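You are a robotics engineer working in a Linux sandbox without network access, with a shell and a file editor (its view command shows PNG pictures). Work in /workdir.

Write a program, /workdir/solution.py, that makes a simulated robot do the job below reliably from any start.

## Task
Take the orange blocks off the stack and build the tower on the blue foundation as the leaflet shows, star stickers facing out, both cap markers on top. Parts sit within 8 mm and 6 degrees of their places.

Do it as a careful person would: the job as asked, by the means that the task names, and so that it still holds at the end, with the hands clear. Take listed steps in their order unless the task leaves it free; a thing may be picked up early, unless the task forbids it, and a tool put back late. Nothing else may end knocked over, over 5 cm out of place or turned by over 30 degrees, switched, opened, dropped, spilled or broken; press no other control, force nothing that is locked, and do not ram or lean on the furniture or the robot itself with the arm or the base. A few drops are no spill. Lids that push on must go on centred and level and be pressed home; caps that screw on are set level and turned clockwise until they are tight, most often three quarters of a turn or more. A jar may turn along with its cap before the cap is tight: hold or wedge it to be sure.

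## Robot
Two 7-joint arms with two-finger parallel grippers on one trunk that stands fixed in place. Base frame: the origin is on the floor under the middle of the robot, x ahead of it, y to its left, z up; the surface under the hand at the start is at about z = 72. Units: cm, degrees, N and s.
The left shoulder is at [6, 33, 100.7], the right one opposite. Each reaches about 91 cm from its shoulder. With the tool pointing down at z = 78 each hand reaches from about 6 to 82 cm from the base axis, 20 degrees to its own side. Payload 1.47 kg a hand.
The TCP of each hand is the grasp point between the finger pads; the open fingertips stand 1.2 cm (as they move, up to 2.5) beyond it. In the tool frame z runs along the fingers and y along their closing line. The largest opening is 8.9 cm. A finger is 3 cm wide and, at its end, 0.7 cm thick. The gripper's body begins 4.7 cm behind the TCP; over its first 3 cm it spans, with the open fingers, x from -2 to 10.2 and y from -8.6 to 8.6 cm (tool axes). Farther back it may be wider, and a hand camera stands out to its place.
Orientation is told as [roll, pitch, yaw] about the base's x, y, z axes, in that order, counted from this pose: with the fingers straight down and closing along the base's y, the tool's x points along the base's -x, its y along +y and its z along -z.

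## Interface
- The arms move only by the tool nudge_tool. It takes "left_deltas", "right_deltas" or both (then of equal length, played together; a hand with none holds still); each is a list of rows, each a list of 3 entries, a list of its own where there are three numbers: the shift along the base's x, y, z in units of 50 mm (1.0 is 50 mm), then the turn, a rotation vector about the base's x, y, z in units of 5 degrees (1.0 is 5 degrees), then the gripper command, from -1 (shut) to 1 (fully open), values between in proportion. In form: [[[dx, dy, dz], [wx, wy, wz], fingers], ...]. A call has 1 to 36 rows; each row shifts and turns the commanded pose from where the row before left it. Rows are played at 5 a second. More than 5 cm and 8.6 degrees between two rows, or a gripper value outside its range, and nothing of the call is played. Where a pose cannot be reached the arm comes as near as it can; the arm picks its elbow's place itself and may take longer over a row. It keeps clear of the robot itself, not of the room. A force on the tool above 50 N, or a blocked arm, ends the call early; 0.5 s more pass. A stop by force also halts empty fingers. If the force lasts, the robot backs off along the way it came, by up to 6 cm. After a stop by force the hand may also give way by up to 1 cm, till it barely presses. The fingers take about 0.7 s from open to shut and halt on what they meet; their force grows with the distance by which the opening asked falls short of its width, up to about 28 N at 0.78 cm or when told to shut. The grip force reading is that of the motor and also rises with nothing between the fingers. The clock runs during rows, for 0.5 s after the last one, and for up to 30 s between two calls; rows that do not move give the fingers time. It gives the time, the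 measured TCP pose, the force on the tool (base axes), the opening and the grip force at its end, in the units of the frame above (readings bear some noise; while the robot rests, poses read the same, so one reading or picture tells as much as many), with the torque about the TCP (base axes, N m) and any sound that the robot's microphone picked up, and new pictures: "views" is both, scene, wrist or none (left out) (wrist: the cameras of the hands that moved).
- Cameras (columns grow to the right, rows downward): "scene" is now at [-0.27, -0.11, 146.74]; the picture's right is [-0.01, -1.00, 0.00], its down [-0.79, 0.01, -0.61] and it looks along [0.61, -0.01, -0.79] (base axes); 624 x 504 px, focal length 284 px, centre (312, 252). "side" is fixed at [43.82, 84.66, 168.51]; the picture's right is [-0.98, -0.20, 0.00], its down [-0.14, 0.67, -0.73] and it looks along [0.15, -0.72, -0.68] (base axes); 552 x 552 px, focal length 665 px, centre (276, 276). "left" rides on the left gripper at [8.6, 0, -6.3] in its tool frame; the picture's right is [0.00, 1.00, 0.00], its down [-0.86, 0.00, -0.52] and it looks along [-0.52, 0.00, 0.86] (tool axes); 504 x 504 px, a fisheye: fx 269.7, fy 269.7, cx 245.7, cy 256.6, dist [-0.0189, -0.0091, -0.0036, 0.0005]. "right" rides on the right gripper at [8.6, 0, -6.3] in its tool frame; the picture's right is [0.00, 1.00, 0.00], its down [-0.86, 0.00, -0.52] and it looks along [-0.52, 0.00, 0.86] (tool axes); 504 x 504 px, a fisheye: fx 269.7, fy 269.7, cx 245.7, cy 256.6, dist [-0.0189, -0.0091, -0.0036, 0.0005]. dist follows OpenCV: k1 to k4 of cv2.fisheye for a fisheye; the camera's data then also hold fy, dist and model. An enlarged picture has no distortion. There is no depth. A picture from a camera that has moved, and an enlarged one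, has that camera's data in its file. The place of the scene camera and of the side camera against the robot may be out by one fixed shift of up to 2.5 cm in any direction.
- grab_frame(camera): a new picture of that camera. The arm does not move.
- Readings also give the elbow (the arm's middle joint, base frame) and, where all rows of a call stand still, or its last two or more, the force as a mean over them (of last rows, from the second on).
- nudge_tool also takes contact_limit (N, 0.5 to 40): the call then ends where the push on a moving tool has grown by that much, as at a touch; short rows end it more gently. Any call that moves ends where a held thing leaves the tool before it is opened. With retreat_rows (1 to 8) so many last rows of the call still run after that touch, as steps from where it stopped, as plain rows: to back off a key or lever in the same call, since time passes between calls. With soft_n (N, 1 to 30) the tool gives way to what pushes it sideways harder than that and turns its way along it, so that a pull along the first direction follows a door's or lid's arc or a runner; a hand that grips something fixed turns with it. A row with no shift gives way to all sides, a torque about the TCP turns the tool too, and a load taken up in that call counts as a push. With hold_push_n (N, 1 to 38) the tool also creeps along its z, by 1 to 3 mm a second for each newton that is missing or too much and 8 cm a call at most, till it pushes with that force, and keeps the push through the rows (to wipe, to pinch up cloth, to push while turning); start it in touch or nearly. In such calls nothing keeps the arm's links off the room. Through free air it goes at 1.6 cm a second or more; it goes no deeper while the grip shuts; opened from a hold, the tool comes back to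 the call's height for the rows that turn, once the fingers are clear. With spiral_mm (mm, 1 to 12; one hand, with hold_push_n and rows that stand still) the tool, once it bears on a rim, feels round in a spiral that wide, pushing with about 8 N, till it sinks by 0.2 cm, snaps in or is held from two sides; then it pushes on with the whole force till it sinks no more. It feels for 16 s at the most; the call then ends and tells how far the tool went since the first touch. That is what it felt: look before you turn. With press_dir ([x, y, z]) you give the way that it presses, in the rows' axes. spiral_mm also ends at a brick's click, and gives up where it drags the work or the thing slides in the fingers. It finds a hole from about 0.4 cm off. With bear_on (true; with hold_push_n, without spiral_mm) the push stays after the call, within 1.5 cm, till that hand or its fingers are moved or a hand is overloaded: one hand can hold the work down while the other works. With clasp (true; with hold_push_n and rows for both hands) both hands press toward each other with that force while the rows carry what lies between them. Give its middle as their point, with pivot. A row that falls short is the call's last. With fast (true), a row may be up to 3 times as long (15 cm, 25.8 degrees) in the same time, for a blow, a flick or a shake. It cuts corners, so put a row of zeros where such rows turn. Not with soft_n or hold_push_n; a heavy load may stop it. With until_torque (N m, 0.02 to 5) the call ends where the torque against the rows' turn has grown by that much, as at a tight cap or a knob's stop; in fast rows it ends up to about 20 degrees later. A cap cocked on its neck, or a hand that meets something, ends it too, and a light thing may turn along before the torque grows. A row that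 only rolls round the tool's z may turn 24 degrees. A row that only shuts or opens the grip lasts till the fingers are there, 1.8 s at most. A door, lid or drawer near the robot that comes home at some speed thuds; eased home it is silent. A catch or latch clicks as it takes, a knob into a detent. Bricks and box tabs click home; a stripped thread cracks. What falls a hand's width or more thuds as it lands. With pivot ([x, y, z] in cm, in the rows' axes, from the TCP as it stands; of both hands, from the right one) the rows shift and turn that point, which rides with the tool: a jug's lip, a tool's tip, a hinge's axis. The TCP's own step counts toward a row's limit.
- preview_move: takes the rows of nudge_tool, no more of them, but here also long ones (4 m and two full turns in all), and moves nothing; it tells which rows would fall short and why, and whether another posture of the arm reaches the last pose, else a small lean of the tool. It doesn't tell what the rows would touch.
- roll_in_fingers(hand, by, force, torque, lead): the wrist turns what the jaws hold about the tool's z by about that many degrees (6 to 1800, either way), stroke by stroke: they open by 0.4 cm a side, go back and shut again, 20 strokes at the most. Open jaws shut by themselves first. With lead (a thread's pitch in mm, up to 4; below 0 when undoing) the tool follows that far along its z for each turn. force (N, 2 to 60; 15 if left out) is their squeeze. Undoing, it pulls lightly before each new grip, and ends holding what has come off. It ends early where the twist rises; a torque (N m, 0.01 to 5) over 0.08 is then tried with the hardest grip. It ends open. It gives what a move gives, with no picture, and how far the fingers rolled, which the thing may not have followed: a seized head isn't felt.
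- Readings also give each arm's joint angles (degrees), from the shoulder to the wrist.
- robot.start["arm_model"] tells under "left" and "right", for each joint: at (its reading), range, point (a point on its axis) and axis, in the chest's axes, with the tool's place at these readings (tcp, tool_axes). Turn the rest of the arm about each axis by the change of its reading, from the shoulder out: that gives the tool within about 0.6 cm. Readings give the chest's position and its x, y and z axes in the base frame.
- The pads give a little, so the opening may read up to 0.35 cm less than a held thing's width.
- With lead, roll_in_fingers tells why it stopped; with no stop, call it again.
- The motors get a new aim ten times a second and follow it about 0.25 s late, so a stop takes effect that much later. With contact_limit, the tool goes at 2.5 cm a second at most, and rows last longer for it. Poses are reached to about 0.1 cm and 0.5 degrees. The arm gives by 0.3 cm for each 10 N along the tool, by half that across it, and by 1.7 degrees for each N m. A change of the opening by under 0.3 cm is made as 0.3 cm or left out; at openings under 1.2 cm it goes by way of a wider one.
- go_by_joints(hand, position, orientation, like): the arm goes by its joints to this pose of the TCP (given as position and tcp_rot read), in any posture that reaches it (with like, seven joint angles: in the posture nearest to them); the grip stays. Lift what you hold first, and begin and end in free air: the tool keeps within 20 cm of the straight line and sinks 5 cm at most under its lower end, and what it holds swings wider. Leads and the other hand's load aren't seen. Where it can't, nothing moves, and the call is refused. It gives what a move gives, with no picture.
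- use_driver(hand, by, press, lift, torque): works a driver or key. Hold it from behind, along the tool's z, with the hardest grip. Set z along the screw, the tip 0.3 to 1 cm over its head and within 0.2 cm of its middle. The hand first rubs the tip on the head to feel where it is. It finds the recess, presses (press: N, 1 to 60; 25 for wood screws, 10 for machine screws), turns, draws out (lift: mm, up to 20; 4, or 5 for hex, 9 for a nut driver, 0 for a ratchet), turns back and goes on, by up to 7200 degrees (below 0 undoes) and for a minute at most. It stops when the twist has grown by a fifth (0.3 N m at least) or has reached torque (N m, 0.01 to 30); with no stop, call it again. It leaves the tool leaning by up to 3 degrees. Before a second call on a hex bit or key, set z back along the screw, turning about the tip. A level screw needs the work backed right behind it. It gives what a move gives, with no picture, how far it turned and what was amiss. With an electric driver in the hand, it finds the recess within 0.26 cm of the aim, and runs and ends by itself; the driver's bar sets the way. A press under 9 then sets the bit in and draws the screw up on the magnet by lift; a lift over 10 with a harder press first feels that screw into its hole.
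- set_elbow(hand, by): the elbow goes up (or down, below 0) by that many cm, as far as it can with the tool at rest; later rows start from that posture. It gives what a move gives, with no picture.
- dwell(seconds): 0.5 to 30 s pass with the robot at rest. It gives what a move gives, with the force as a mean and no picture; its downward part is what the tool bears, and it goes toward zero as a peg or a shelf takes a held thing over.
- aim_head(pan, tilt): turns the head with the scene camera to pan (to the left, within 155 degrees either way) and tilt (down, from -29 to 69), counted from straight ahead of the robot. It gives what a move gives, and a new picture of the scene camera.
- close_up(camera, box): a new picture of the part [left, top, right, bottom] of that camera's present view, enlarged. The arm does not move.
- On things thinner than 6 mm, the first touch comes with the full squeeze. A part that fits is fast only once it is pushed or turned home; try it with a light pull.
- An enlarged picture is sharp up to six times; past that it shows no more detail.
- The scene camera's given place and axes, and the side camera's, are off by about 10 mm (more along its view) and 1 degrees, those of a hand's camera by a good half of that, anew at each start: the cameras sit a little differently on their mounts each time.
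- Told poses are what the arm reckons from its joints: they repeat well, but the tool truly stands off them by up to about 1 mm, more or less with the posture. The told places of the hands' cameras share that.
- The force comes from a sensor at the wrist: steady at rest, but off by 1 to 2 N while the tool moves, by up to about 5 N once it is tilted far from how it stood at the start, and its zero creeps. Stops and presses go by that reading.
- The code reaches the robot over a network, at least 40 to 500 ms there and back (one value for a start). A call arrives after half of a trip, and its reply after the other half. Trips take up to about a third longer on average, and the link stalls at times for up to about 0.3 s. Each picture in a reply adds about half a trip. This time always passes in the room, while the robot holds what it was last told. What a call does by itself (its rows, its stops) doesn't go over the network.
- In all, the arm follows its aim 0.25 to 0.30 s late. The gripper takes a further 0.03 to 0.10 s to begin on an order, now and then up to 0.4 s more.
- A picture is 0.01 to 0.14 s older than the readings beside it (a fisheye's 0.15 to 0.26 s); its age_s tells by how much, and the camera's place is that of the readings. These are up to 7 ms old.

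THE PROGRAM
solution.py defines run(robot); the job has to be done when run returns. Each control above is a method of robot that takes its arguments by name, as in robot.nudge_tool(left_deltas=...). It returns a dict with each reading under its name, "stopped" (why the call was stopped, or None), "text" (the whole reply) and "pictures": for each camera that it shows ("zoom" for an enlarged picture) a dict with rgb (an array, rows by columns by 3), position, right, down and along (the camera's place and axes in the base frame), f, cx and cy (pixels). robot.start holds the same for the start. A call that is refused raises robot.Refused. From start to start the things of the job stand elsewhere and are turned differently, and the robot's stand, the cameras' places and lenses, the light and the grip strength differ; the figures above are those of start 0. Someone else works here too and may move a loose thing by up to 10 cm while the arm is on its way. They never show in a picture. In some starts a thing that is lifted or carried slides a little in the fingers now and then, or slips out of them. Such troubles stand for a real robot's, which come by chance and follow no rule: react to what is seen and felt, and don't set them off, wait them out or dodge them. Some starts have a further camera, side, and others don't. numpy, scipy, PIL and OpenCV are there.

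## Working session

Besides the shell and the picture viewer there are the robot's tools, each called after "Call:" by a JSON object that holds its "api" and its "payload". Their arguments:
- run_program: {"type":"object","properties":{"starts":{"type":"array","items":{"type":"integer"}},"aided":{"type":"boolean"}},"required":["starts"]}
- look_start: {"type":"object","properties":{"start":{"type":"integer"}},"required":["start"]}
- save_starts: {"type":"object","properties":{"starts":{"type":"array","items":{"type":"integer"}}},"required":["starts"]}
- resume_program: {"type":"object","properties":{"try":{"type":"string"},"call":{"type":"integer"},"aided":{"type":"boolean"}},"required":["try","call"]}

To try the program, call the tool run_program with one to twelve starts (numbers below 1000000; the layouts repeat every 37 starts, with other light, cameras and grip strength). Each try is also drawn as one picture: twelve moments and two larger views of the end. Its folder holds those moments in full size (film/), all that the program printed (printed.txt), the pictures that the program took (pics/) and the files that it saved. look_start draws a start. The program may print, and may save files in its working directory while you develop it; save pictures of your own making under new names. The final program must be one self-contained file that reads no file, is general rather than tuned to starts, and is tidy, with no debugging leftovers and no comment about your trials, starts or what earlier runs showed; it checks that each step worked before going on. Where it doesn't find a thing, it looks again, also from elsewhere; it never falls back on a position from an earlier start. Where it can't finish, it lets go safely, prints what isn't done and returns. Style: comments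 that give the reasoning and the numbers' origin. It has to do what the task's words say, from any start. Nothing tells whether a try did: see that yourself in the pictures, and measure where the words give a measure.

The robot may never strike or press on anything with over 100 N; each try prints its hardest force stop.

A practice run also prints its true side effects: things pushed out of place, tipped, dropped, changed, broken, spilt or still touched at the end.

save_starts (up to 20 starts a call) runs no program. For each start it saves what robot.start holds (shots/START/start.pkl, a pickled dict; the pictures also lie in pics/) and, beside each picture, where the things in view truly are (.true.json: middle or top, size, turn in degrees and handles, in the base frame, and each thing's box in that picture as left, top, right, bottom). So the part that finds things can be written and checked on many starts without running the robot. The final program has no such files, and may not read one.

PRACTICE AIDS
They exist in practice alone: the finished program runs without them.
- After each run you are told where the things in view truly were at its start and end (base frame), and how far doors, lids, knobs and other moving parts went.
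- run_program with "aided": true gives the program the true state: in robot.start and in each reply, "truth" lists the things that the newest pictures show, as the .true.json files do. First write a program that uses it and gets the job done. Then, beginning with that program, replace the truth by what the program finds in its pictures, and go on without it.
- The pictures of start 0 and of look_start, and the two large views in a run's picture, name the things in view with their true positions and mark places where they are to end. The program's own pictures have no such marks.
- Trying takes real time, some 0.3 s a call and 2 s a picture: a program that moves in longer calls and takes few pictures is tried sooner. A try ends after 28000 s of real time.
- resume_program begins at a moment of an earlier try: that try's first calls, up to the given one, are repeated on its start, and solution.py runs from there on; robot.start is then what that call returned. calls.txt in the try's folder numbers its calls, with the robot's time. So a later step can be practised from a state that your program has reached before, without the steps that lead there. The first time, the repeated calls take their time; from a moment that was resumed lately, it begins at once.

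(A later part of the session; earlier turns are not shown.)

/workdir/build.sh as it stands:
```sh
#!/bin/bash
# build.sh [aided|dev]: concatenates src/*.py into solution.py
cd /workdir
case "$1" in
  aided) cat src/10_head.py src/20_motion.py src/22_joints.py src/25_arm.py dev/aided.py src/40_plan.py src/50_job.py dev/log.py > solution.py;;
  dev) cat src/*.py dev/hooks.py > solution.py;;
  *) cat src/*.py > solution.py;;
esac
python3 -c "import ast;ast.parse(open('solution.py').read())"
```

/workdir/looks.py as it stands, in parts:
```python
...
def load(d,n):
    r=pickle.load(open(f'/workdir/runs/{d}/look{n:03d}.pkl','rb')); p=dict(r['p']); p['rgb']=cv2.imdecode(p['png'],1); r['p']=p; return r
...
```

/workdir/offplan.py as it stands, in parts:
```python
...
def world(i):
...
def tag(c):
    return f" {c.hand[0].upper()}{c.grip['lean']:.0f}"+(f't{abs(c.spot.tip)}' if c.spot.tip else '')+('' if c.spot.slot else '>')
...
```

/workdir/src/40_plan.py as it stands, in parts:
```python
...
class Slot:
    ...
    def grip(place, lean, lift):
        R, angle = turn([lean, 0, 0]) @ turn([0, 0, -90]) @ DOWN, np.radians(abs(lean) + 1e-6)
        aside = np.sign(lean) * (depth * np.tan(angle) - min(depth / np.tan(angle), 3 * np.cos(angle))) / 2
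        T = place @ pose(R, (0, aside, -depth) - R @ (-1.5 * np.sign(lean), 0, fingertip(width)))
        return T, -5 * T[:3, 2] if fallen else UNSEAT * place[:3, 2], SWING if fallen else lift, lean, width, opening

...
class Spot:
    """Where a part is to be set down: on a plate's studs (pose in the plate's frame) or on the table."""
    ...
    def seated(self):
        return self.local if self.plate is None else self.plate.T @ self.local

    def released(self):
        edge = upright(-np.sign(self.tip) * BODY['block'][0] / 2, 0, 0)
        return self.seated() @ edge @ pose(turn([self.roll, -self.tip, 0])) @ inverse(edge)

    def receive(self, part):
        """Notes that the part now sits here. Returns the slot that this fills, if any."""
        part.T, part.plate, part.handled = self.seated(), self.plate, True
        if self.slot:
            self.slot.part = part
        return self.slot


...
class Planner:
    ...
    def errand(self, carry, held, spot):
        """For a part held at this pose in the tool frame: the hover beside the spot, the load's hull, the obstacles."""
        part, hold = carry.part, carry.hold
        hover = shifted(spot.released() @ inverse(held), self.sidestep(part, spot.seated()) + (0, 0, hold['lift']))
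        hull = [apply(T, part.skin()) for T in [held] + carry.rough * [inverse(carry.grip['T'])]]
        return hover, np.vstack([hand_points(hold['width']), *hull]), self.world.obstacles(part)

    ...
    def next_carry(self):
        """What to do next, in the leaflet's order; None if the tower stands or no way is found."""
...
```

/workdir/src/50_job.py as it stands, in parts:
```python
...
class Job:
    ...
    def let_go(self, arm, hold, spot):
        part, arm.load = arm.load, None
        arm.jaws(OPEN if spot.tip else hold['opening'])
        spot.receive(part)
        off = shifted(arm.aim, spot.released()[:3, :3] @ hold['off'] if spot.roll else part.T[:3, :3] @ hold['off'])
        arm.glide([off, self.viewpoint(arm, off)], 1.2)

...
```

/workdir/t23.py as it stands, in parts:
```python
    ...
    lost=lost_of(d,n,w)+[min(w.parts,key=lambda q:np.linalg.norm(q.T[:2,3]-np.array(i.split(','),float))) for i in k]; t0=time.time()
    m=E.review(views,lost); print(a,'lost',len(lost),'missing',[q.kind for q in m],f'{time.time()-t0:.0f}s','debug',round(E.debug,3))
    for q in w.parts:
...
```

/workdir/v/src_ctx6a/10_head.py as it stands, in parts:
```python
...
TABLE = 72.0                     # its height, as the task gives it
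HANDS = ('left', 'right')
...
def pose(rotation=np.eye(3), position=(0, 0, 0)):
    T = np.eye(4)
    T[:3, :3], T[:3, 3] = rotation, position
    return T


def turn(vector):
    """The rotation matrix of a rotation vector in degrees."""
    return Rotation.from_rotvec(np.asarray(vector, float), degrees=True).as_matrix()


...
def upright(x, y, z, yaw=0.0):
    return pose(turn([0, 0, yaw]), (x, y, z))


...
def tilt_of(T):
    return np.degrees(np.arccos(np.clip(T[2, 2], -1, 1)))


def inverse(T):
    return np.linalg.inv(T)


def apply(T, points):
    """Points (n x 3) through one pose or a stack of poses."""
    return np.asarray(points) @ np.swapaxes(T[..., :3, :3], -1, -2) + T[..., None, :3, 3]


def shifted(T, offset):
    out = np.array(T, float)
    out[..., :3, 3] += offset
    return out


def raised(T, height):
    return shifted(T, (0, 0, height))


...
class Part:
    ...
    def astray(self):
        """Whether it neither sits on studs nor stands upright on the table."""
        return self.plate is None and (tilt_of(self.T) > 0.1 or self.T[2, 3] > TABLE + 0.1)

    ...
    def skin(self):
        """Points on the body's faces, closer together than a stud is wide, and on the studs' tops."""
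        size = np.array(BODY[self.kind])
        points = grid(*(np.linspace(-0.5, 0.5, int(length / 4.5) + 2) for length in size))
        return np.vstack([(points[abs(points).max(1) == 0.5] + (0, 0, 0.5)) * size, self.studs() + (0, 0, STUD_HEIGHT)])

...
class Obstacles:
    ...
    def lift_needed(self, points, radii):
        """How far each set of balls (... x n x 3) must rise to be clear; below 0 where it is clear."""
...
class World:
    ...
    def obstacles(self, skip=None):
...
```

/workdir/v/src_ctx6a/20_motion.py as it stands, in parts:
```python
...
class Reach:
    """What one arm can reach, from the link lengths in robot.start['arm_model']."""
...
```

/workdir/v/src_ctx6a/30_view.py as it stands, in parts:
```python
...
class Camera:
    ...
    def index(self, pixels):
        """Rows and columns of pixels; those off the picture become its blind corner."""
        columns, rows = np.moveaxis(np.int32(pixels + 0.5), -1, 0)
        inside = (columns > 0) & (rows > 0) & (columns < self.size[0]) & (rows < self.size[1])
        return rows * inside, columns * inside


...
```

```bash
cd /workdir && cat dev/hooks.py offplan.py mock0.py
```

```text
# ================================================================ dev hooks (never in the final file)
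import json as _json, pickle as _pickle, time as _time, inspect as _inspect
_KIND={'practice block':'block','starred practice block':'block','cap marker':'cap','foundation plate':'foundation','stack plate':'stack','leaflet':'leaflet'}
class _D: truth=[]; n=0; t=0; job=None; t0=_time.time()
class Logged:
    def __init__(s,robot):
        s.r=robot; s.start=robot.start; s.Refused=robot.Refused; s.f=open('log.jsonl','w'); s.n=0
    def __getattr__(s,name):
        def call(**k):
            try: r=getattr(s.r,name)(**k)
            except s.Refused as e:
                print('   refused',name,str(e)[:200]); raise
            s.n+=1; s.last=r; _D.t=r.get('t',_D.t)
            if r.get('truth') and name=='grab_frame': _D.truth=r['truth']
            rec={a:b for a,b in r.items() if a not in('pictures','text','truth')}
            rec['extra']=[x for x in r['text'].split('\n') if not x.startswith(('left_','right_','t:','chest','head'))]
            rec['truth']=[(t['name'],t['centre'],t['yaw'],t['tilt']) for t in r.get('truth') or []]
            s.f.write(_json.dumps(dict(n=s.n,call=name,args=k,reply=rec),default=lambda o:np.asarray(o).tolist())+'\n'); s.f.flush()
            return r
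        return call
_look=Eyes.look
def _look2(s,arm):
    v=_look(s,arm); r=s.robot.last; p=dict(r['pictures'][arm.hand]); _D.n+=1
    p['png']=cv2.imencode('.png',p.pop('rgb'))[1]; W=s.world.parts
    rec=dict(p=p,T=arm.T,gap=arm.gap,hand=arm.hand,truth=r.get('truth') or [],where='/'.join(f.function for f in _inspect.stack()[1:3]),call=s.robot.n,
             parts=[(q.kind,q.T.copy(),q.starred) for q in W],plates=[W.index(q.plate) if q.plate in W else None for q in W],handled=[q.handled for q in W],
             mounts={h:c.mount for h,c in s.cameras.items()},
             arms={h:dict(T=a.T,gap=a.gap,angles=a.angles,held=a.held,load=W.index(a.load) if a.load in W else None) for h,a in s.arms.items()})
    _pickle.dump(rec,open(f'look{_D.n:03d}.pkl','wb')); v.truth=rec['truth']; return v
Eyes.look=_look2
def _err(part,views):
    c=[t for v in views for t in v.truth if _KIND.get(t['name'])==part.kind]
    if not c or part.kind=='leaflet': return 'n/a'
    h=(BODY[part.kind][2]+(STUD_HEIGHT if part.kind!='cap' else 0))/2; m=apply(part.T,[(0,0,h)])[0]
    t=min(c,key=lambda t:np.linalg.norm(m-t['centre'])); e=m-t['centre']
    dy=wrap(yaw_of(part.T)-t['yaw']-(90 if part.kind in('block','stack') else 0),90 if part.kind=='cap' else 180)
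    return f"err {e[0]:.2f} {e[1]:.2f} {e[2]:.2f} yaw {dy:.1f} tilt {tilt_of(part.T):.0f}/{t['tilt']}"+(' BIG' if np.linalg.norm(e[:2 if part.kind=='foundation' else 3])>0.5 else '')
def _wrap(cls,name,after):
    f=getattr(cls,name)
    def g(s,*a,**k):
        t=_time.process_time(); r=f(s,*a,**k); after(s,r,_time.process_time()-t,*a,**k); return r
    setattr(cls,name,g)
def _agree(s,part): return '%.2f/%d'%agreement(s.last,[part])+(' grp %.2f'%agreement(s.last,s.world.group(part.plate or part))[0])
_wrap(Eyes,'confirm',lambda s,r,dt,views,part:print(f'   [{_D.n}] confirm',part.kind,'ok' if r else 'FAILED',_err(part,views),_agree(s,part),f'{dt:.1f}s'))
_wrap(Eyes,'check_grip',lambda s,r,dt,views,arm,*a:print(f'   [{_D.n}] grip','ok' if r else 'FAILED',_err(arm.load,views),_agree(s,arm.load),'gap',arm.gap,f'{dt:.1f}s'))
def _rev(s,r,dt,views,*a):
    print(f'   [{_D.n}] review, missing',[p.kind for p in r],f'{dt:.1f}s')
    for p in s.world.parts:
        e=_err(p,views)
        if 'BIG' in e or p.kind=='foundation' or (p.kind in GRIPS and p.astray()): print('      ',p.kind,p.T[:3,3].round(1),e,'on',p.plate and p.plate.kind,'astray' if p.astray() else '')
_wrap(Eyes,'review',_rev)
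def _plan(s,c,dt):
    if c is None: print('next: nothing',f'{dt:.1f}s'); return
    print(f"t={_D.t:.0f} call {_D.job.eyes.robot.n} next: {c.hand} {c.part.kind}{'*'*c.part.starred} {c.part.T[:3,3].round(1)} lean {c.grip['lean']:.0f} w {c.grip['width']} tip {c.spot.tip} ->",c.spot.slot.name if c.spot.slot else ('rest',c.spot.seated()[:3,3].round(1),round(tilt_of(c.spot.seated()))),f'{dt:.1f}s')
_wrap(Planner,'next_carry',_plan)
_wrap(Job,'__init__',lambda s,*a:setattr(_D,'job',s))
_wrap(Arm,'feel',lambda s,r,dt,goals,f:r and print('      touch',round(s.T[2,3]-goals[-1][2,3],2),'above goal;',r[:60]))
def _verdict(robot):
    """the tower by the truth"""
    T={}
    for cam in('left','right','scene'):
        for t in robot.grab_frame(camera=cam).get('truth') or []: T[(t['name'],tuple(t['centre']))]=t
    T=list(T.values()); F=[t for t in T if t['name'].startswith('found')]
    if not F: return
    F=upright(*F[0]['centre'][:2],TABLE,wrap(F[0]['yaw']+90,180)-90); out=[]
    for slot in sum(tower_steps(),[]):
        P=F@slot.T; h=(BODY[slot.kind][2]+(STUD_HEIGHT if slot.kind!='cap' else 0))/2; m=apply(P,[(0,0,h)])[0]
        c=[t for t in T if _KIND[t['name']]==slot.kind and t['name'].startswith('star')==slot.starred]
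        out.append(min([np.linalg.norm(m-t['centre']) for t in c]+[99]))
    print('verdict',np.round(out,2).tolist())
_run=run
def run(robot):
    with open('out.txt','w',buffering=1) as f, contextlib.redirect_stdout(f):
        try:
            robot=Logged(robot); _run(robot); print('done t',round(_D.t),'real',round(_time.time()-_D.t0),'looks',_D.n); _verdict(robot)
        except Exception:
            import traceback; print(traceback.format_exc())
    print('\n'.join(l[:160] for l in open('out.txt').read().split('\n') if any(w in l for w in('Looking','Stopping','done','Error','nowhere','verdict','stands')))[-700:])
import sys,time,pickle
for f in ('10_head.py','20_motion.py','22_joints.py','25_arm.py','40_plan.py'): exec(compile(open(f'/workdir/src/{f}').read(),f,'exec'))
from truth import layout
def world(i):
    L=layout(i); w=World()
    fx,fy,fa=L['found']; fa=wrap(fa+90,180)-90
    w.foundation=Part('foundation',upright(fx,fy,72,fa)); w.stack=Part('stack',upright(*L['stack'][:2],72,L['stack'][2]))
    w.parts=[w.foundation,w.stack]
    for x in (-1,1):
        for y in (-1,0,1):
            for l in (0,1)[:1+(y>=0)]:
                w.parts.append(Part('block',w.stack.T@upright(x*PITCH,y*PITCH,3+l*LAYER),y<0,w.stack))
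    for c in L['caps']: w.parts.append(Part('cap',upright(c[0],c[1],72,c[2])))
    if i==34: w.parts.append(Part('leaflet',upright(80.6,-54,72)))
    else: w.parts.append(Part('leaflet',upright(95,-75,72)))
    return w
def tag(c):
    return f" {c.hand[0].upper()}{c.grip['lean']:.0f}"+(f't{abs(c.spot.tip)}' if c.spot.tip else '')+('' if c.spot.slot else '>')
if __name__=='__main__':
  for i in [int(a) for a in sys.argv[1:]] or range(37):
    st=pickle.load(open(f'/workdir/shots/{i}/start.pkl','rb')); w=world(i); t0=time.time()
    P=Planner(w,{h:Reach(st,h) for h in HANDS}); out=''
    for n in range(30):
        c=P.next_carry()
        if c is None: break
        out+=tag(c); c.spot.receive(c.part)
    print(i,out,'' if all(s.part for s in P.slots) else 'FAIL',f'{time.time()-t0:.1f}s',flush=True)
"""kinematic flow test of src/ with fake eyes"""
import pickle,sys,io,glob,types,contextlib as cl
for f in sorted(glob.glob('/workdir/src/*.py')): exec(compile(open(f).read(),f,'exec'))
src=open('/workdir/offplan.py').read(); exec(src[src.index('from truth'):src.index('def tag')])
class Refused(Exception): pass
class Robot:
    Refused=Refused
    def __init__(s,i):
        s.start=pickle.load(open(f'/workdir/shots/{i}/start.pkl','rb')); s.r=dict(s.start); s.t=0; s.i=i; s.width=5.3; s.J={h:Joints(s.start,h) for h in HANDS}; s.calls=0; s.looks=0
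        s.q={h:np.array(s.start[h+'_joint angles'],float) for h in HANDS}; s.aim={h:s.J[h].forward(s.q[h])[0] for h in HANDS}
    def out(s,h):
        s.calls+=1
        T=s.J[h].forward(s.q[h])[0]; s.r[h+'_position']=T[:3,3]; s.r[h+'_tcp_rot']=Rotation.from_matrix(T[:3,:3]@DOWN).as_euler('xyz',degrees=True); s.r[h+'_joint angles']=s.q[h]; s.r['stopped']=None; return s.r
    def go_by_joints(s,hand,position,orientation,like):
        s.t+=abs(s.q[hand]-like).max()/50+1; s.q[hand]=np.array(like); s.aim[hand]=s.J[hand].forward(s.q[hand])[0]; return s.out(hand)
    def nudge_tool(s,contact_limit=None,**k):
        for key,rows in k.items():
            h=key.split('_')[0]; assert 1<=len(rows)<=36; J=s.J[h]; stop=contact_limit==5
            for d,w,g in rows[:-2] if stop else rows:
                assert np.linalg.norm(d)<=1 and np.linalg.norm(w)*5<=8.6,(d,w)
                for _ in range(2):
                    A=s.aim[h]; s.aim[h]=pose(turn(2.5*np.array(w))@A[:3,:3],A[:3,3]+2.5*np.array(d))
                    for _ in range(2): s.q[h]=np.clip(J.toward(s.q[h][None],s.aim[h])[0],*J.range.T)
            s.t+=len(rows)*.2+.6; s.r[h+'_finger_gap']=max(4.45*(g+1),s.width if g==-1 else 0)
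        r=s.out(h); r['stopped']='touch' if stop else None; return r
class Eyes:
    calibrated=False
    def __init__(s,robot,w,arms): s.robot,s.w=robot,w
    def look(s,arm): s.robot.looks+=1; return types.SimpleNamespace(slack=1)
    def discover(s,p): vars(s.w).update(vars(world(s.robot.i))); s.calibrated=True; return []
    def confirm(s,views,part):
        if part.kind in GRIPS: s.robot.width=0.8 if part.kind=='cap' else 5.3
        return True
    def check_grip(s,*a): return True
    def review(s,*a): return []
if __name__=='__main__':
  for i in [int(a) for a in sys.argv[1:]] or range(37):
    o=io.StringIO(); R=Robot(i)
    with cl.redirect_stdout(o): run(R)
    print(i,o.getvalue().split('\n')[:-1],'t',round(R.t),'calls',R.calls,'looks',R.looks,flush=True)
```

```bash
cd /workdir && python3 - <<'E'
import re
p='src/40_plan.py'; s=open(p).read()
s=s.replace("""        hull = [apply(T, part.skin()) for T in [held] + carry.rough * [inverse(carry.grip['T'])]]
""","""        hull = [apply(T, part.skin()) for T in ([held, inverse(carry.grip['T'])] if carry.rough else [held])]
""")
open(p,'w').write(s)
p='src/50_job.py'; s=open(p).read()
s=s.replace("""        off = shifted(arm.aim, spot.released()[:3, :3] @ hold['off'] if spot.roll else part.T[:3, :3] @ hold['off'])
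""","""        off = shifted(arm.aim, (part.T if spot.tip else spot.released())[:3, :3] @ hold['off'])
""")
open(p,'w').write(s)
E
export OMP_NUM_THREADS=1; (time python3 offplan.py 2 13 0 5) 2>&1 | tail -12 & (time python3 mock0.py 7 14) 2>&1 | tail; wait
```

```text
7 ['The tower stands as the leaflet shows.'] t 422 calls 166 looks 92
14 ['The tower stands as the leaflet shows.'] t 432 calls 166 looks 92

real	1m30.683s
user	1m29.676s
sys	0m0.071s
2  R12 L30 L0 L0 R0 L0 L20 R30 R0 R0 R0 R0  9.5s
13  R0> R20 L30 L0 L0 R12 L20 R40 L0 R0 R40 R0 R0  30.4s
0  R50 L30 L0 L0 L60 R20 L50 L0 L50 L40 R20 R40  33.8s
5  R50 L50 L30 L0 R40t16 L30 L60 L12 L60 L50 R40 R30  65.4s

real	2m19.511s
user	2m17.797s
sys	0m0.079s
```

```bash
cd /workdir && cat > offfall.py <<'E'
import sys
src=open('/workdir/offplan.py').read(); exec(src[:src.index("if __name__")])
seed=int(sys.argv[1]); rng=np.random.default_rng(seed)
for trial in range(int(sys.argv[2])):
    i=int(rng.integers(37)); st=pickle.load(open(f'/workdir/shots/{i}/start.pkl','rb')); w=world(i)
    P=Planner(w,{h:Reach(st,h) for h in HANDS})
    kind=rng.choice(['block','cap']); n=int(rng.integers(0,10)) if kind=='block' else 10
    blocks=sorted([p for p in w.parts if p.kind=='block'],key=lambda p:(p.starred,-p.T[2,3]))
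    for slot,b in zip(P.slots[:n],blocks): Spot(w.foundation,slot.T,slot).receive(b)
    part=blocks[n] if kind=='block' else [p for p in w.parts if p.kind=='cap'][0]
    how=rng.choice(['side','down','end'] if kind=='block' else ['side','down'],p=[.5,.35,.15] if kind=='block' else [.65,.35])
    R={'side':turn([90*rng.choice([-1,1]),0,0]),'down':turn([180,0,0]),'end':turn([0,90,0])}[how]
    a,b=part.T[:2,3],w.foundation.T[:2,3]
    for k in range(2000):
        xy=a+(b-a)*rng.uniform(0,1)+rng.normal(size=2)*(10+k/50)
        T=upright(*xy,0,rng.uniform(0,360))@pose(R); pts=apply(T,part.skin()); T=raised(T,TABLE-pts[:,2].min())
        if 25<xy[0]<85 and abs(xy[1])<65 and w.obstacles(part).lift_needed(pts*(1,1,0)+(0,0,TABLE+1),0.5)<0: break
    part.T,part.plate,part.handled=T,None,True
    out=''; t0=time.time()
    for m in range(4):
        c=P.next_carry()
        if c is None: out+=' NONE'; break
        out+=tag(c)+('' if c.part is part else '(other)')+f'[{tilt_of(c.spot.seated()):.0f}]'; c.spot.receive(c.part)
        if c.part is part and not part.astray(): break
    print(i,kind,how,'n',n,T[:2,3].round(),out,'OK' if not part.astray() else 'FAIL',f'{time.time()-t0:.0f}s',flush=True)
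E
export OMP_NUM_THREADS=1; (timeout 500 python3 offfall.py 1 14 > v/f1.txt 2>&1 &  timeout 500 python3 offfall.py 2 14 > v/f2.txt 2>&1; wait); cat v/f1.txt v/f2.txt
```

```text
17 cap down n 10 [ 54. -26.]  R0>[90] L40>[0] OK 4s
5 cap side n 10 [72.  9.]  L-40>[0] OK 1s
16 cap side n 10 [ 26. -50.]  R40>[0] OK 2s
33 block end n 6 [27.  3.]  L50>[0] OK 1s
21 block side n 9 [70. 11.]  NONE FAIL 1s
6 cap side n 10 [ 53. -29.]  R20(other)[0] NONE FAIL 5s
1 cap side n 10 [ 70. -28.]  R30(other)[0] R40>[0] OK 2s
10 block down n 5 [30. -1.]  R40(other)[0] L0(other)[0] NONE FAIL 5s
23 cap side n 10 [ 56. -26.]  R0(other)[0] NONE FAIL 10s
35 block down n 5 [33. 56.]  L20(other)[0] L0(other)[0] NONE FAIL 3s
19 cap side n 10 [ 46. -50.]  R50>[90] R40>[0] OK 3s
6 block end n 7 [54. 12.]  L50>[0] OK 0s
8 cap side n 10 [ 70. -42.]  R0(other)[0] NONE FAIL 2s
3 block end n 0 [38. 24.]  R50>[0] OK 2s
30 block down n 1 [44.  7.]  L0(other)[0] L20(other)[0] R30(other)[0] L40(other)[0] FAIL 4s
21 cap side n 10 [ 42. -12.]  L40>[0] OK 1s
3 cap side n 10 [ 48. -27.]  R50>[90] L40>[0] OK 4s
9 cap down n 10 [67. -7.]  R0(other)[0] NONE FAIL 3s
14 block side n 1 [74. 15.]  L40(other)[0] L20(other)[0] L0(other)[0] L50t8(other)[0] FAIL 35s
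6 cap side n 10 [ 33. -45.]  R50>[90] R40>[0] OK 12s
3 block side n 0 [32. 16.]  R40>[0] OK 3s
10 block side n 4 [ 26. -39.]  L40>[0] OK 1s
30 block end n 2 [68.  9.]  L20(other)[0] R30(other)[0] L40(other)[0] L0(other)[0] FAIL 4s
12 block side n 4 [37. 15.]  R40>[0] OK 2s
4 block down n 9 [45. -7.]  NONE FAIL 1s
34 cap side n 10 [ 56. -42.]  R0(other)[0] NONE FAIL 2s
12 cap side n 10 [ 37. -36.]  R40>[0] OK 1s
24 block side n 1 [ 36. -13.]  R40>[0] OK 2s
```

```bash
cd /workdir && ./build.sh dev
```

```text
(no output)
```

Call:
{"api": "run_program", "payload": {"starts": [86,87,88,89,90,91,92,93,94,95,96,97], "aided": true}}

```text
start 86: the program ran to its end; ended at 651 s after 282 calls; force stops 0; side effects: none; picture: runs/017_start86/film.png
truly, at the start (base frame, cm): foundation plate middle [67.8, -5.1, 74.8], turned 175.0 degrees; practice block middle [52.6, 30.5, 91.5], turned -84.0 degrees; practice block middle [73.1, 32.5, 91.5], turned -84.0 degrees; practice block middle [51.6, 40.7, 91.5], turned -84.0 degrees; practice block middle [72.1, 42.8, 91.5], turned -84.0 degrees; practice block middle [52.6, 30.5, 81.3], turned -84.0 degrees; practice block middle [73.1, 32.5, 81.3], turned -84.0 degrees; practice block middle [51.6, 40.7, 81.3], turned -84.0 degrees; practice block middle [72.1, 42.8, 81.3], turned -84.0 degrees; starred practice block middle [53.6, 20.2, 81.3], turned -84.0 degrees; starred practice block middle [74.1, 22.2, 81.3], turned -84.0 degrees; cap marker middle [46.9, -30.4, 76.7], turned -137.0 degrees; cap marker middle [60.8, -36.7, 76.7], turned 89.0 degrees
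truly, at the end (base frame, cm): foundation plate middle [67.8, -5.1, 74.8], turned 175.0 degrees; practice block middle [73.0, -5.8, 81.3], turned 175.0 degrees; practice block middle [62.7, -4.8, 81.3], turned 175.0 degrees; practice block middle [52.4, -3.9, 81.3], turned 175.0 degrees; practice block middle [83.1, -6.6, 81.3], turned 175.0 degrees; practice block middle [78.4, -0.8, 91.5], turned -95.0 degrees; practice block middle [57.9, 1.0, 91.5], turned -95.0 degrees; practice block middle [77.4, -11.2, 91.5], turned -95.0 degrees; practice block middle [57.0, -9.3, 91.5], turned -95.0 degrees; starred practice block middle [67.3, -10.2, 101.7], turned -95.0 degrees; starred practice block middle [68.2, -0.1, 101.7], turned 85.0 degrees; cap marker middle [62.9, 0.1, 110.2], turned -95.0 degrees; cap marker middle [72.3, -10.8, 110.2], turned 85.0 degrees
The tower stands as the leaflet shows.
done t 644 real 1157 looks 96
verdict [0.16, 0.16, 0.27, 0.19, 0.12, 0.14, 0.11, 0.23, 0.15, 0.08, 0.45, 0.24]

start 87: the program ran to its end; ended at 947 s after 382 calls; force stops 0; side effects: none; picture: runs/017_start87/film.png
truly, at the start (base frame, cm): foundation plate middle [45.5, -31.9, 74.8], turned 84.0 degrees; practice block middle [53.1, 22.1, 91.5], turned -89.0 degrees; practice block middle [73.8, 22.4, 91.5], turned -89.0 degrees; practice block middle [53.0, 32.4, 91.5], turned -89.0 degrees; practice block middle [73.6, 32.7, 91.5], turned -89.0 degrees; practice block middle [53.1, 22.1, 81.3], turned -89.0 degrees; practice block middle [73.8, 22.4, 81.3], turned -89.0 degrees; practice block middle [53.0, 32.4, 81.3], turned -89.0 degrees; practice block middle [73.6, 32.7, 81.3], turned -89.0 degrees; starred practice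 block middle [53.3, 11.8, 81.3], turned -89.0 degrees; starred practice block middle [73.9, 12.1, 81.3], turned -89.0 degrees; cap marker middle [49.2, -66.0, 76.7], turned 126.0 degrees; cap marker middle [79.3, -28.2, 76.7], turned -23.0 degrees
truly, at the end (base frame, cm): foundation plate middle [45.5, -31.9, 74.8], turned 84.0 degrees; practice block middle [43.7, -47.2, 81.3], turned -96.0 degrees; practice block middle [45.0, -37.1, 81.3], turned -97.0 degrees; practice block middle [45.9, -27.0, 81.3], turned -97.0 degrees; practice block middle [47.1, -16.7, 81.3], turned -96.0 degrees; practice block middle [49.4, -42.6, 91.5], turned 174.0 degrees; practice block middle [51.8, -22.3, 91.5], turned 174.0 degrees; practice block middle [39.3, -41.6, 91.5], turned -6.0 degrees; practice block middle [41.5, -21.1, 91.5], turned 173.0 degrees; starred practice block middle [50.6, -32.6, 101.7], turned -6.0 degrees; starred practice block middle [40.3, -31.3, 101.7], turned 174.0 degrees; cap marker middle [50.9, -27.3, 110.2], turned 173.0 degrees; cap marker middle [39.6, -36.3, 110.2], turned -6.0 degrees
Looking again, as the grip on a cap failed.
Looking again, as a block slipped out of the left hand.
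Looking again, as the cap has no free path.
The tower stands as the leaflet shows.
done t 946 real 1562 looks 138
verdict [0.17, 0.27, 0.1, 0.2, 0.15, 0.17, 0.07, 0.05, 0.17, 0.11, 0.28, 0.32]

start 88: the program ran to its end; ended at 598 s after 261 calls; force stops 0; side effects: none; picture: runs/017_start88/film.png
truly, at the start (base frame, cm): foundation plate middle [69.8, -13.3, 74.8], turned -163.0 degrees; practice block middle [46.6, 34.0, 91.5], turned -91.0 degrees; practice block middle [67.2, 33.6, 91.5], turned -91.0 degrees; practice block middle [46.8, 44.3, 91.5], turned -91.0 degrees; practice block middle [67.4, 43.9, 91.5], turned -91.0 degrees; practice block middle [46.6, 34.0, 81.3], turned -91.0 degrees; practice block middle [67.2, 33.6, 81.3], turned -91.0 degrees; practice block middle [46.8, 44.3, 81.3], turned -91.0 degrees; practice block middle [67.4, 43.9, 81.3], turned -91.0 degrees; starred practice block middle [46.4, 23.7, 81.3], turned -91.0 degrees; starred practice block middle [67.0, 23.3, 81.3], turned -91.0 degrees; cap marker middle [41.3, -46.1, 76.7], turned -4.0 degrees; cap marker middle [65.6, -49.0, 76.7], turned -28.0 degrees
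truly, at the end (base frame, cm): foundation plate middle [69.8, -13.3, 74.8], turned -163.0 degrees; practice block middle [84.7, -8.8, 81.3], turned -164.0 degrees; practice block middle [74.9, -11.8, 81.3], turned -163.0 degrees; practice block middle [55.1, -17.8, 81.3], turned -164.0 degrees; practice block middle [65.0, -14.9, 81.3], turned -163.0 degrees; practice block middle [61.5, -21.2, 91.5], turned -73.0 degrees; practice block middle [78.3, -5.4, 91.5], turned -73.0 degrees; practice block middle [58.5, -11.5, 91.5], turned -73.0 degrees; practice block middle [81.1, -15.4, 91.5], turned -73.0 degrees; starred practice block middle [68.5, -8.4, 101.7], turned 107.0 degrees; starred practice block middle [71.5, -18.3, 101.7], turned -73.0 degrees; cap marker middle [63.6, -9.9, 110.2], turned 16.0 degrees; cap marker middle [76.4, -16.9, 110.2], turned 16.0 degrees
The tower stands as the leaflet shows.
done t 598 real 1182 looks 92
verdict [0.14, 0.18, 0.16, 0.09, 0.2, 0.08, 0.17, 0.14, 0.21, 0.21, 0.27, 0.25]

start 89: the program ran to its end; ended at 653 s after 298 calls; force stops 0; side effects: none; picture: runs/017_start89/film.png
truly, at the start (base frame, cm): foundation plate middle [68.3, -7.0, 74.8], turned -38.0 degrees; practice block middle [50.8, 39.3, 91.5], turned -100.0 degrees; practice block middle [71.1, 35.8, 91.5], turned -100.0 degrees; practice block middle [52.5, 49.5, 91.5], turned -100.0 degrees; practice block middle [72.9, 46.0, 91.5], turned -100.0 degrees; practice block middle [50.8, 39.3, 81.3], turned -100.0 degrees; practice block middle [71.1, 35.8, 81.3], turned -100.0 degrees; practice block middle [52.5, 49.5, 81.3], turned -100.0 degrees; practice block middle [72.9, 46.0, 81.3], turned -100.0 degrees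; starred practice block middle [49.0, 29.2, 81.3], turned -100.0 degrees; starred practice block middle [69.4, 25.7, 81.3], turned -100.0 degrees; cap marker middle [39.6, -42.0, 76.7], turned 82.0 degrees; cap marker middle [64.2, -37.7, 76.7], turned -53.0 degrees
truly, at the end (base frame, cm): foundation plate middle [68.3, -7.0, 74.8], turned -38.0 degrees; practice block middle [80.4, -16.5, 81.3], turned 141.0 degrees; practice block middle [72.3, -10.2, 81.3], turned -39.0 degrees; practice block middle [64.2, -3.9, 81.3], turned 141.0 degrees; practice block middle [56.2, 2.5, 81.3], turned 142.0 degrees; practice block middle [79.6, -9.2, 91.5], turned -128.0 degrees; practice block middle [63.4, 3.4, 91.5], turned -128.0 degrees; practice block middle [73.2, -17.4, 91.5], turned -128.0 degrees; practice block middle [57.0, -4.6, 91.5], turned -128.0 degrees; starred practice block middle [65.0, -10.9, 101.7], turned -128.0 degrees; starred practice block middle [71.5, -2.7, 101.7], turned 52.0 degrees; cap marker middle [67.3, 0.3, 110.2], turned 142.0 degrees; cap marker middle [69.0, -14.2, 110.2], turned -38.0 degrees
The tower stands as the leaflet shows.
done t 653 real 1191 looks 104
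verdict [0.09, 0.1, 0.08, 0.09, 0.07, 0.1, 0.13, 0.07, 0.25, 0.21, 0.17, 0.21]

start 90: the program ran to its end; ended at 903 s after 405 calls; force stops 0; side effects: none; picture: runs/017_start90/film.png
truly, at the start (base frame, cm): foundation plate middle [64.8, -25.8, 74.8], turned 1.0 degrees; practice block middle [43.8, 21.9, 91.5], turned -110.0 degrees; practice block middle [63.2, 14.9, 91.5], turned -110.0 degrees; practice block middle [47.3, 31.6, 91.5], turned -110.0 degrees; practice block middle [66.7, 24.6, 91.5], turned -110.0 degrees; practice block middle [43.8, 21.9, 81.3], turned -110.0 degrees; practice block middle [63.2, 14.9, 81.3], turned -110.0 degrees; practice block middle [47.3, 31.6, 81.3], turned -110.0 degrees; practice block middle [66.7, 24.6, 81.3], turned -110.0 degrees; starred practice block middle [40.3, 12.2, 81.3], turned -110.0 degrees; starred practice block middle [59.7, 5.2, 81.3], turned -110.0 degrees; cap marker middle [29.6, -33.6, 76.7], turned 160.0 degrees; cap marker middle [57.0, -59.3, 76.7], turned 158.0 degrees
truly, at the end (base frame, cm): foundation plate middle [64.8, -25.8, 74.8], turned 1.0 degrees; practice block middle [80.4, -25.3, 81.3], turned -179.0 degrees; practice block middle [70.2, -25.6, 81.3], turned -179.0 degrees; practice block middle [59.7, -25.7, 81.3], turned -179.0 degrees; practice block middle [49.4, -26.1, 81.3], turned -179.0 degrees; practice block middle [54.8, -31.0, 91.5], turned -89.0 degrees; practice block middle [75.2, -30.6, 91.5], turned -89.0 degrees; practice block middle [74.9, -20.3, 91.5], turned -89.0 degrees; practice block middle [54.5, -20.8, 91.5], turned -88.0 degrees; starred practice block middle [64.5, -20.3, 101.7], turned 91.0 degrees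; starred practice block middle [65.1, -30.8, 101.7], turned -89.0 degrees; cap marker middle [70.1, -30.6, 110.2], turned -89.0 degrees; cap marker middle [59.4, -20.5, 110.2], turned -179.0 degrees
Looking again, as a block slipped out of the right hand.
Looking again, as a block slipped out of the left hand.
Looking again, as a block slipped out of the right hand.
Looking again, as the block has no free path.
The tower stands as the leaflet shows.
done t 902 real 1552 looks 146
verdict [0.28, 0.28, 0.2, 0.08, 0.18, 0.25, 0.21, 0.11, 0.26, 0.41, 0.28, 0.31]

start 91: the program ran to its end; ended at 1082 s after 459 calls; force stops 0; side effects: none; picture: runs/017_start91/film.png
truly, at the start (base frame, cm): foundation plate middle [56.3, -5.5, 74.8], turned 19.0 degrees; practice block middle [55.0, 40.8, 91.5], turned -98.0 degrees; practice block middle [75.4, 37.9, 91.5], turned -98.0 degrees; practice block middle [56.4, 51.0, 91.5], turned -98.0 degrees; practice block middle [76.9, 48.1, 91.5], turned -98.0 degrees; practice block middle [55.0, 40.8, 81.3], turned -98.0 degrees; practice block middle [75.4, 37.9, 81.3], turned -98.0 degrees; practice block middle [56.4, 51.0, 81.3], turned -98.0 degrees; practice block middle [76.9, 48.1, 81.3], turned -98.0 degrees; starred practice block middle [53.5, 30.6, 81.3], turned -98.0 degrees; starred practice block middle [74.0, 27.6, 81.3], turned -98.0 degrees; cap marker middle [46.5, -45.1, 76.7], turned 137.0 degrees; cap marker middle [63.9, -43.1, 76.7], turned -109.0 degrees
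truly, at the end (base frame, cm): foundation plate middle [56.3, -5.5, 74.8], turned 19.0 degrees; practice block middle [41.3, -10.4, 81.3], turned -161.0 degrees; practice block middle [61.1, -3.9, 81.3], turned -161.0 degrees; practice block middle [51.1, -7.3, 81.3], turned -161.0 degrees; practice block middle [70.6, -0.6, 81.3], turned -161.0 degrees; practice block middle [67.3, -7.2, 91.5], turned -71.0 degrees; practice block middle [47.9, -13.8, 91.5], turned 109.0 degrees; practice block middle [44.4, -4.0, 91.5], turned -71.0 degrees; practice block middle [63.8, 2.7, 91.5], turned -71.0 degrees; starred practice block middle [53.9, -0.6, 101.7], turned 110.0 degrees; starred practice block middle [57.4, -10.5, 101.7], turned -70.0 degrees; cap marker middle [49.2, -2.4, 110.2], turned -161.0 degrees; cap marker middle [62.4, -8.8, 110.2], turned -71.0 degrees
Looking again, as the foundation does not show where it should.
Looking again, as the block has no free path.
Looking again, as the foundation does not show where it should.
Looking again, as the foundation does not show where it should.
Looking again, as a block slipped out of the left hand.
The tower stands as the leaflet shows.
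done t 1081 real 1834 looks 172
verdict [0.34, 0.11, 0.36, 0.42, 0.46, 0.35, 0.56, 0.49, 0.59, 0.73, 0.47, 0.57]

start 92: the program ran to its end; ended at 609 s after 262 calls; force stops 0; side effects: none; picture: runs/017_start92/film.png
truly, at the start (base frame, cm): foundation plate middle [73.0, -10.3, 74.8], turned 90.0 degrees; practice block middle [49.5, 32.3, 91.5], turned -86.0 degrees; practice block middle [70.1, 33.9, 91.5], turned -86.0 degrees; practice block middle [48.7, 42.6, 91.5], turned -86.0 degrees; practice block middle [69.3, 44.2, 91.5], turned -86.0 degrees; practice block middle [49.5, 32.3, 81.3], turned -86.0 degrees; practice block middle [70.1, 33.9, 81.3], turned -86.0 degrees; practice block middle [48.7, 42.6, 81.3], turned -86.0 degrees; practice block middle [69.3, 44.2, 81.3], turned -86.0 degrees; starred practice block middle [50.3, 22.0, 81.3], turned -86.0 degrees; starred practice block middle [70.9, 23.6, 81.3], turned -86.0 degrees; cap marker middle [36.7, -49.8, 76.7], turned 71.0 degrees; cap marker middle [57.2, -44.7, 76.7], turned -64.0 degrees
truly, at the end (base frame, cm): foundation plate middle [73.0, -10.3, 74.8], turned 90.0 degrees; practice block middle [72.9, -25.9, 81.3], turned -90.0 degrees; practice block middle [72.9, -15.7, 81.3], turned -90.0 degrees; practice block middle [72.9, 4.9, 81.3], turned -90.0 degrees; practice block middle [72.9, -5.4, 81.3], turned -90.0 degrees; practice block middle [78.0, -21.1, 91.5], turned 179.0 degrees; practice block middle [78.2, -0.4, 91.5], turned 180.0 degrees; practice block middle [68.0, -0.4, 91.5], turned 180.0 degrees; practice block middle [67.9, -21.1, 91.5], turned 179.0 degrees; starred practice block middle [78.2, -10.7, 101.7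], turned 0.0 degrees; starred practice block middle [67.9, -10.8, 101.7], turned 180.0 degrees; cap marker middle [67.7, -15.9, 110.2], turned -180.0 degrees; cap marker middle [77.9, -5.7, 110.2], turned 0.0 degrees
The tower stands as the leaflet shows.
done t 608 real 1109 looks 92
verdict [0.27, 0.27, 0.27, 0.19, 0.41, 0.52, 0.43, 0.5, 0.41, 0.5, 0.61, 0.48]

start 93: the program ran to its end; ended at 764 s after 336 calls; force stops 0; side effects: none; picture: runs/017_start93/film.png
truly, at the start (base frame, cm): foundation plate middle [50.5, -22.7, 74.8], turned 1.0 degrees; practice block middle [47.2, 18.4, 91.5], turned -81.0 degrees; practice block middle [67.6, 21.7, 91.5], turned -81.0 degrees; practice block middle [45.6, 28.6, 91.5], turned -81.0 degrees; practice block middle [66.0, 31.9, 91.5], turned -81.0 degrees; practice block middle [47.2, 18.4, 81.3], turned -81.0 degrees; practice block middle [67.6, 21.7, 81.3], turned -81.0 degrees; practice block middle [45.6, 28.6, 81.3], turned -81.0 degrees; practice block middle [66.0, 31.9, 81.3], turned -81.0 degrees; starred practice block middle [48.9, 8.3, 81.3], turned -81.0 degrees; starred practice block middle [69.2, 11.5, 81.3], turned -81.0 degrees; cap marker middle [46.5, -48.3, 76.7], turned 140.0 degrees; cap marker middle [58.9, -61.3, 76.7], turned 102.0 degrees; stack plate middle [57.4, 20.1, 74.8], turned -81.0 degrees
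truly, at the end (base frame, cm): foundation plate middle [50.5, -22.7, 74.8], turned 1.0 degrees; practice block middle [66.0, -22.2, 81.3], turned 1.0 degrees; practice block middle [55.7, -22.7, 81.3], turned -179.0 degrees; practice block middle [45.4, -22.8, 81.3], turned -179.0 degrees; practice block middle [35.2, -23.0, 81.3], turned -179.0 degrees; practice block middle [60.8, -27.5, 91.5], turned -89.0 degrees; practice block middle [60.6, -17.3, 91.5], turned -89.0 degrees; practice block middle [40.4, -27.9, 91.5], turned -89.0 degrees; practice block middle [40.0, -17.8, 91.5], turned -89.0 degrees; starred practice block middle [50.7, -27.6, 101.7], turned -89.0 degrees; starred practice block middle [50.5, -17.3, 101.7], turned 91.0 degrees; cap marker middle [45.2, -17.5, 110.2], turned -179.0 degrees; cap marker middle [55.6, -27.7, 110.2], turned -179.0 degrees
Looking again, as the foundation does not show where it should.
Looking again, as a block slipped out of the right hand.
The tower stands as the leaflet shows.
done t 763 real 1322 looks 122
verdict [0.24, 0.11, 0.07, 0.16, 0.2, 0.18, 0.14, 0.14, 0.28, 0.27, 0.18, 0.18]

start 94: the program ran to its end; ended at 937 s after 382 calls; force stops 0; side effects: none; picture: runs/017_start94/film.png
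truly, at the start (base frame, cm): foundation plate middle [67.9, -15.1, 74.8], turned 92.0 degrees; practice block middle [49.9, 35.9, 91.5], turned -95.0 degrees; practice block middle [70.4, 34.0, 91.5], turned -95.0 degrees; practice block middle [50.9, 46.2, 91.5], turned -95.0 degrees; practice block middle [71.4, 44.2, 91.5], turned -95.0 degrees; practice block middle [49.9, 35.9, 81.3], turned -95.0 degrees; practice block middle [70.4, 34.0, 81.3], turned -95.0 degrees; practice block middle [50.9, 46.2, 81.3], turned -95.0 degrees; practice block middle [71.4, 44.2, 81.3], turned -95.0 degrees; starred practice block middle [48.9, 25.7, 81.3], turned -95.0 degrees; starred practice block middle [69.5, 23.7, 81.3], turned -95.0 degrees; cap marker middle [42.5, -45.5, 76.7], turned 103.0 degrees; cap marker middle [40.4, -23.4, 76.7], turned 148.0 degrees
truly, at the end (base frame, cm): foundation plate middle [67.9, -15.1, 74.8], turned 92.0 degrees; practice block middle [68.4, -30.5, 81.3], turned -88.0 degrees; practice block middle [68.0, -20.3, 81.3], turned -88.0 degrees; practice block middle [67.7, -9.9, 81.3], turned -88.0 degrees; practice block middle [67.3, 0.3, 81.3], turned -88.0 degrees; practice block middle [73.3, -25.0, 91.5], turned -178.0 degrees; practice block middle [72.7, -4.4, 91.5], turned -178.0 degrees; practice block middle [62.2, -4.7, 91.5], turned -178.0 degrees; practice block middle [63.0, -25.3, 91.5], turned -178.0 degrees; starred practice block middle [73.0, -14.6, 101.7], turned 2.0 degrees; starred practice block middle [62.5, -15.0, 101.7], turned -178.0 degrees; cap marker middle [62.7, -20.2, 110.2], turned -178.0 degrees; cap marker middle [72.7, -9.5, 110.2], turned -177.0 degrees
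Looking again, as a block slipped out of the left hand.
Looking again, as a block slipped out of the left hand.
Looking again, as the block has no free path.
Looking again, as the grip on a cap failed.
The tower stands as the leaflet shows.
done t 936 real 1576 looks 136
verdict [0.09, 0.08, 0.11, 0.08, 0.23, 0.24, 0.35, 0.3, 0.33, 0.38, 0.34, 0.34]

start 95: the program ran to its end; ended at 659 s after 262 calls; force stops 0; side effects: none; picture: runs/017_start95/film.png
truly, at the start (base frame, cm): foundation plate middle [54.6, -1.5, 74.8], turned -44.0 degrees; practice block middle [50.8, 42.6, 91.5], turned -82.0 degrees; practice block middle [71.2, 45.5, 91.5], turned -82.0 degrees; practice block middle [49.3, 52.8, 91.5], turned -82.0 degrees; practice block middle [69.8, 55.7, 91.5], turned -82.0 degrees; practice block middle [50.8, 42.6, 81.3], turned -82.0 degrees; practice block middle [71.2, 45.5, 81.3], turned -82.0 degrees; practice block middle [49.3, 52.8, 81.3], turned -82.0 degrees; practice block middle [69.8, 55.7, 81.3], turned -82.0 degrees; starred practice block middle [52.2, 32.4, 81.3], turned -82.0 degrees; starred practice block middle [72.7, 35.3, 81.3], turned -82.0 degrees; cap marker middle [46.3, -32.5, 76.7], turned -56.0 degrees; cap marker middle [62.1, -32.5, 76.7], turned -33.0 degrees
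truly, at the end (base frame, cm): foundation plate middle [54.6, -1.5, 74.8], turned -44.0 degrees; practice block middle [65.8, -12.6, 81.3], turned 136.0 degrees; practice block middle [58.3, -5.4, 81.3], turned -44.0 degrees; practice block middle [51.0, 1.8, 81.3], turned 135.0 degrees; practice block middle [43.7, 9.1, 81.3], turned 136.0 degrees; practice block middle [65.7, -5.0, 91.5], turned -134.0 degrees; practice block middle [58.4, -12.5, 91.5], turned -134.0 degrees; practice block middle [51.0, 9.1, 91.5], turned -134.0 degrees; practice block middle [43.8, 1.9, 91.5], turned -135.0 degrees; starred practice block middle [58.3, 2.1, 101.7], turned 46.0 degrees; starred practice block middle [50.8, -5.4, 101.7], turned -135.0 degrees; cap marker middle [54.4, 5.6, 110.2], turned -44.0 degrees; cap marker middle [54.7, -8.9, 110.2], turned -44.0 degrees
The tower stands as the leaflet shows.
done t 657 real 1151 looks 91
verdict [0.26, 0.3, 0.33, 0.38, 0.35, 0.13, 0.2, 0.15, 0.17, 0.3, 0.22, 0.16]

start 96: the program ran to its end; ended at 722 s after 305 calls; force stops 0; side effects: none; picture: runs/017_start96/film.png
truly, at the start (base frame, cm): foundation plate middle [47.6, -12.6, 74.8], turned -114.0 degrees; practice block middle [42.6, 36.7, 91.5], turned -102.0 degrees; practice block middle [62.7, 32.4, 91.5], turned -102.0 degrees; practice block middle [44.7, 46.8, 91.5], turned -102.0 degrees; practice block middle [64.9, 42.5, 91.5], turned -102.0 degrees; practice block middle [42.6, 36.7, 81.3], turned -102.0 degrees; practice block middle [62.7, 32.4, 81.3], turned -102.0 degrees; practice block middle [44.7, 46.8, 81.3], turned -102.0 degrees; practice block middle [64.9, 42.5, 81.3], turned -102.0 degrees; starred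 practice block middle [40.4, 26.6, 81.3], turned -102.0 degrees; starred practice block middle [60.6, 22.3, 81.3], turned -102.0 degrees; cap marker middle [41.2, -51.9, 76.7], turned 120.0 degrees; cap marker middle [59.4, -57.0, 76.7], turned 63.0 degrees; stack plate middle [52.7, 34.5, 74.8], turned -102.0 degrees
truly, at the end (base frame, cm): foundation plate middle [47.6, -12.6, 74.8], turned -114.0 degrees; practice block middle [49.8, -7.9, 81.3], turned -114.0 degrees; practice block middle [53.9, 1.5, 81.3], turned -114.0 degrees; practice block middle [41.6, -26.7, 81.3], turned -114.0 degrees; practice block middle [45.7, -17.3, 81.3], turned -114.0 degrees; practice block middle [48.4, -24.0, 91.5], turned 156.0 degrees; practice block middle [56.7, -5.2, 91.5], turned 156.0 degrees; practice block middle [38.9, -19.8, 91.5], turned 156.0 degrees; practice block middle [47.1, -1.1, 91.5], turned 155.0 degrees; starred practice block middle [52.5, -14.7, 101.7], turned -24.0 degrees; starred practice block middle [42.9, -10.2, 101.7], turned 157.0 degrees; cap marker middle [41.1, -15.1, 110.2], turned 156.0 degrees; cap marker middle [54.5, -10.1, 110.2], turned 156.0 degrees
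Looking again, as the foundation does not show where it should.
The tower stands as the leaflet shows.
done t 721 real 1278 looks 110
verdict [0.05, 0.12, 0.2, 0.29, 0.23, 0.31, 0.05, 0.23, 0.2, 0.31, 0.18, 0.33]

start 97: the program ran to its end; ended at 725 s after 295 calls; force stops 0; side effects: none; picture: runs/017_start97/film.png
truly, at the start (base frame, cm): foundation plate middle [61.1, -8.0, 74.8], turned 15.0 degrees; practice block middle [47.3, 31.8, 91.5], turned -99.0 degrees; practice block middle [67.7, 28.6, 91.5], turned -99.0 degrees; practice block middle [48.9, 42.0, 91.5], turned -99.0 degrees; practice block middle [69.3, 38.8, 91.5], turned -99.0 degrees; practice block middle [47.3, 31.8, 81.3], turned -99.0 degrees; practice block middle [67.7, 28.6, 81.3], turned -99.0 degrees; practice block middle [48.9, 42.0, 81.3], turned -99.0 degrees; practice block middle [69.3, 38.8, 81.3], turned -99.0 degrees; starred practice block middle [45.7, 21.7, 81.3], turned -99.0 degrees; starred practice block middle [66.1, 18.4, 81.3], turned -99.0 degrees; cap marker middle [49.9, -36.8, 76.7], turned -61.0 degrees; cap marker middle [68.3, -33.1, 76.7], turned 165.0 degrees; stack plate middle [57.5, 30.2, 74.8], turned -99.0 degrees
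truly, at the end (base frame, cm): foundation plate middle [61.1, -8.0, 74.8], turned 15.0 degrees; practice block middle [56.2, -9.2, 81.3], turned -165.0 degrees; practice block middle [76.1, -3.8, 81.3], turned -165.0 degrees; practice block middle [46.3, -11.9, 81.3], turned -165.0 degrees; practice block middle [66.2, -6.5, 81.3], turned -165.0 degrees; practice block middle [52.4, -15.5, 91.5], turned -75.0 degrees; practice block middle [72.3, -10.4, 91.5], turned -75.0 degrees; practice block middle [49.9, -5.5, 91.5], turned -76.0 degrees; practice block middle [69.7, -0.4, 91.5], turned -75.0 degrees; starred practice block middle [62.4, -12.9, 101.7], turned -75.0 degrees; starred practice block middle [59.6, -3.0, 101.7], turned 105.0 degrees; cap marker middle [54.7, -4.3, 110.2], turned 15.0 degrees; cap marker middle [67.4, -11.6, 110.2], turned -165.0 degrees
Looking again, as the grip on a cap failed.
The tower stands as the leaflet shows.
done t 723 real 1277 looks 106
verdict [0.22, 0.21, 0.16, 0.17, 0.13, 0.17, 0.07, 0.21, 0.1, 0.18, 0.11, 0.15]
```

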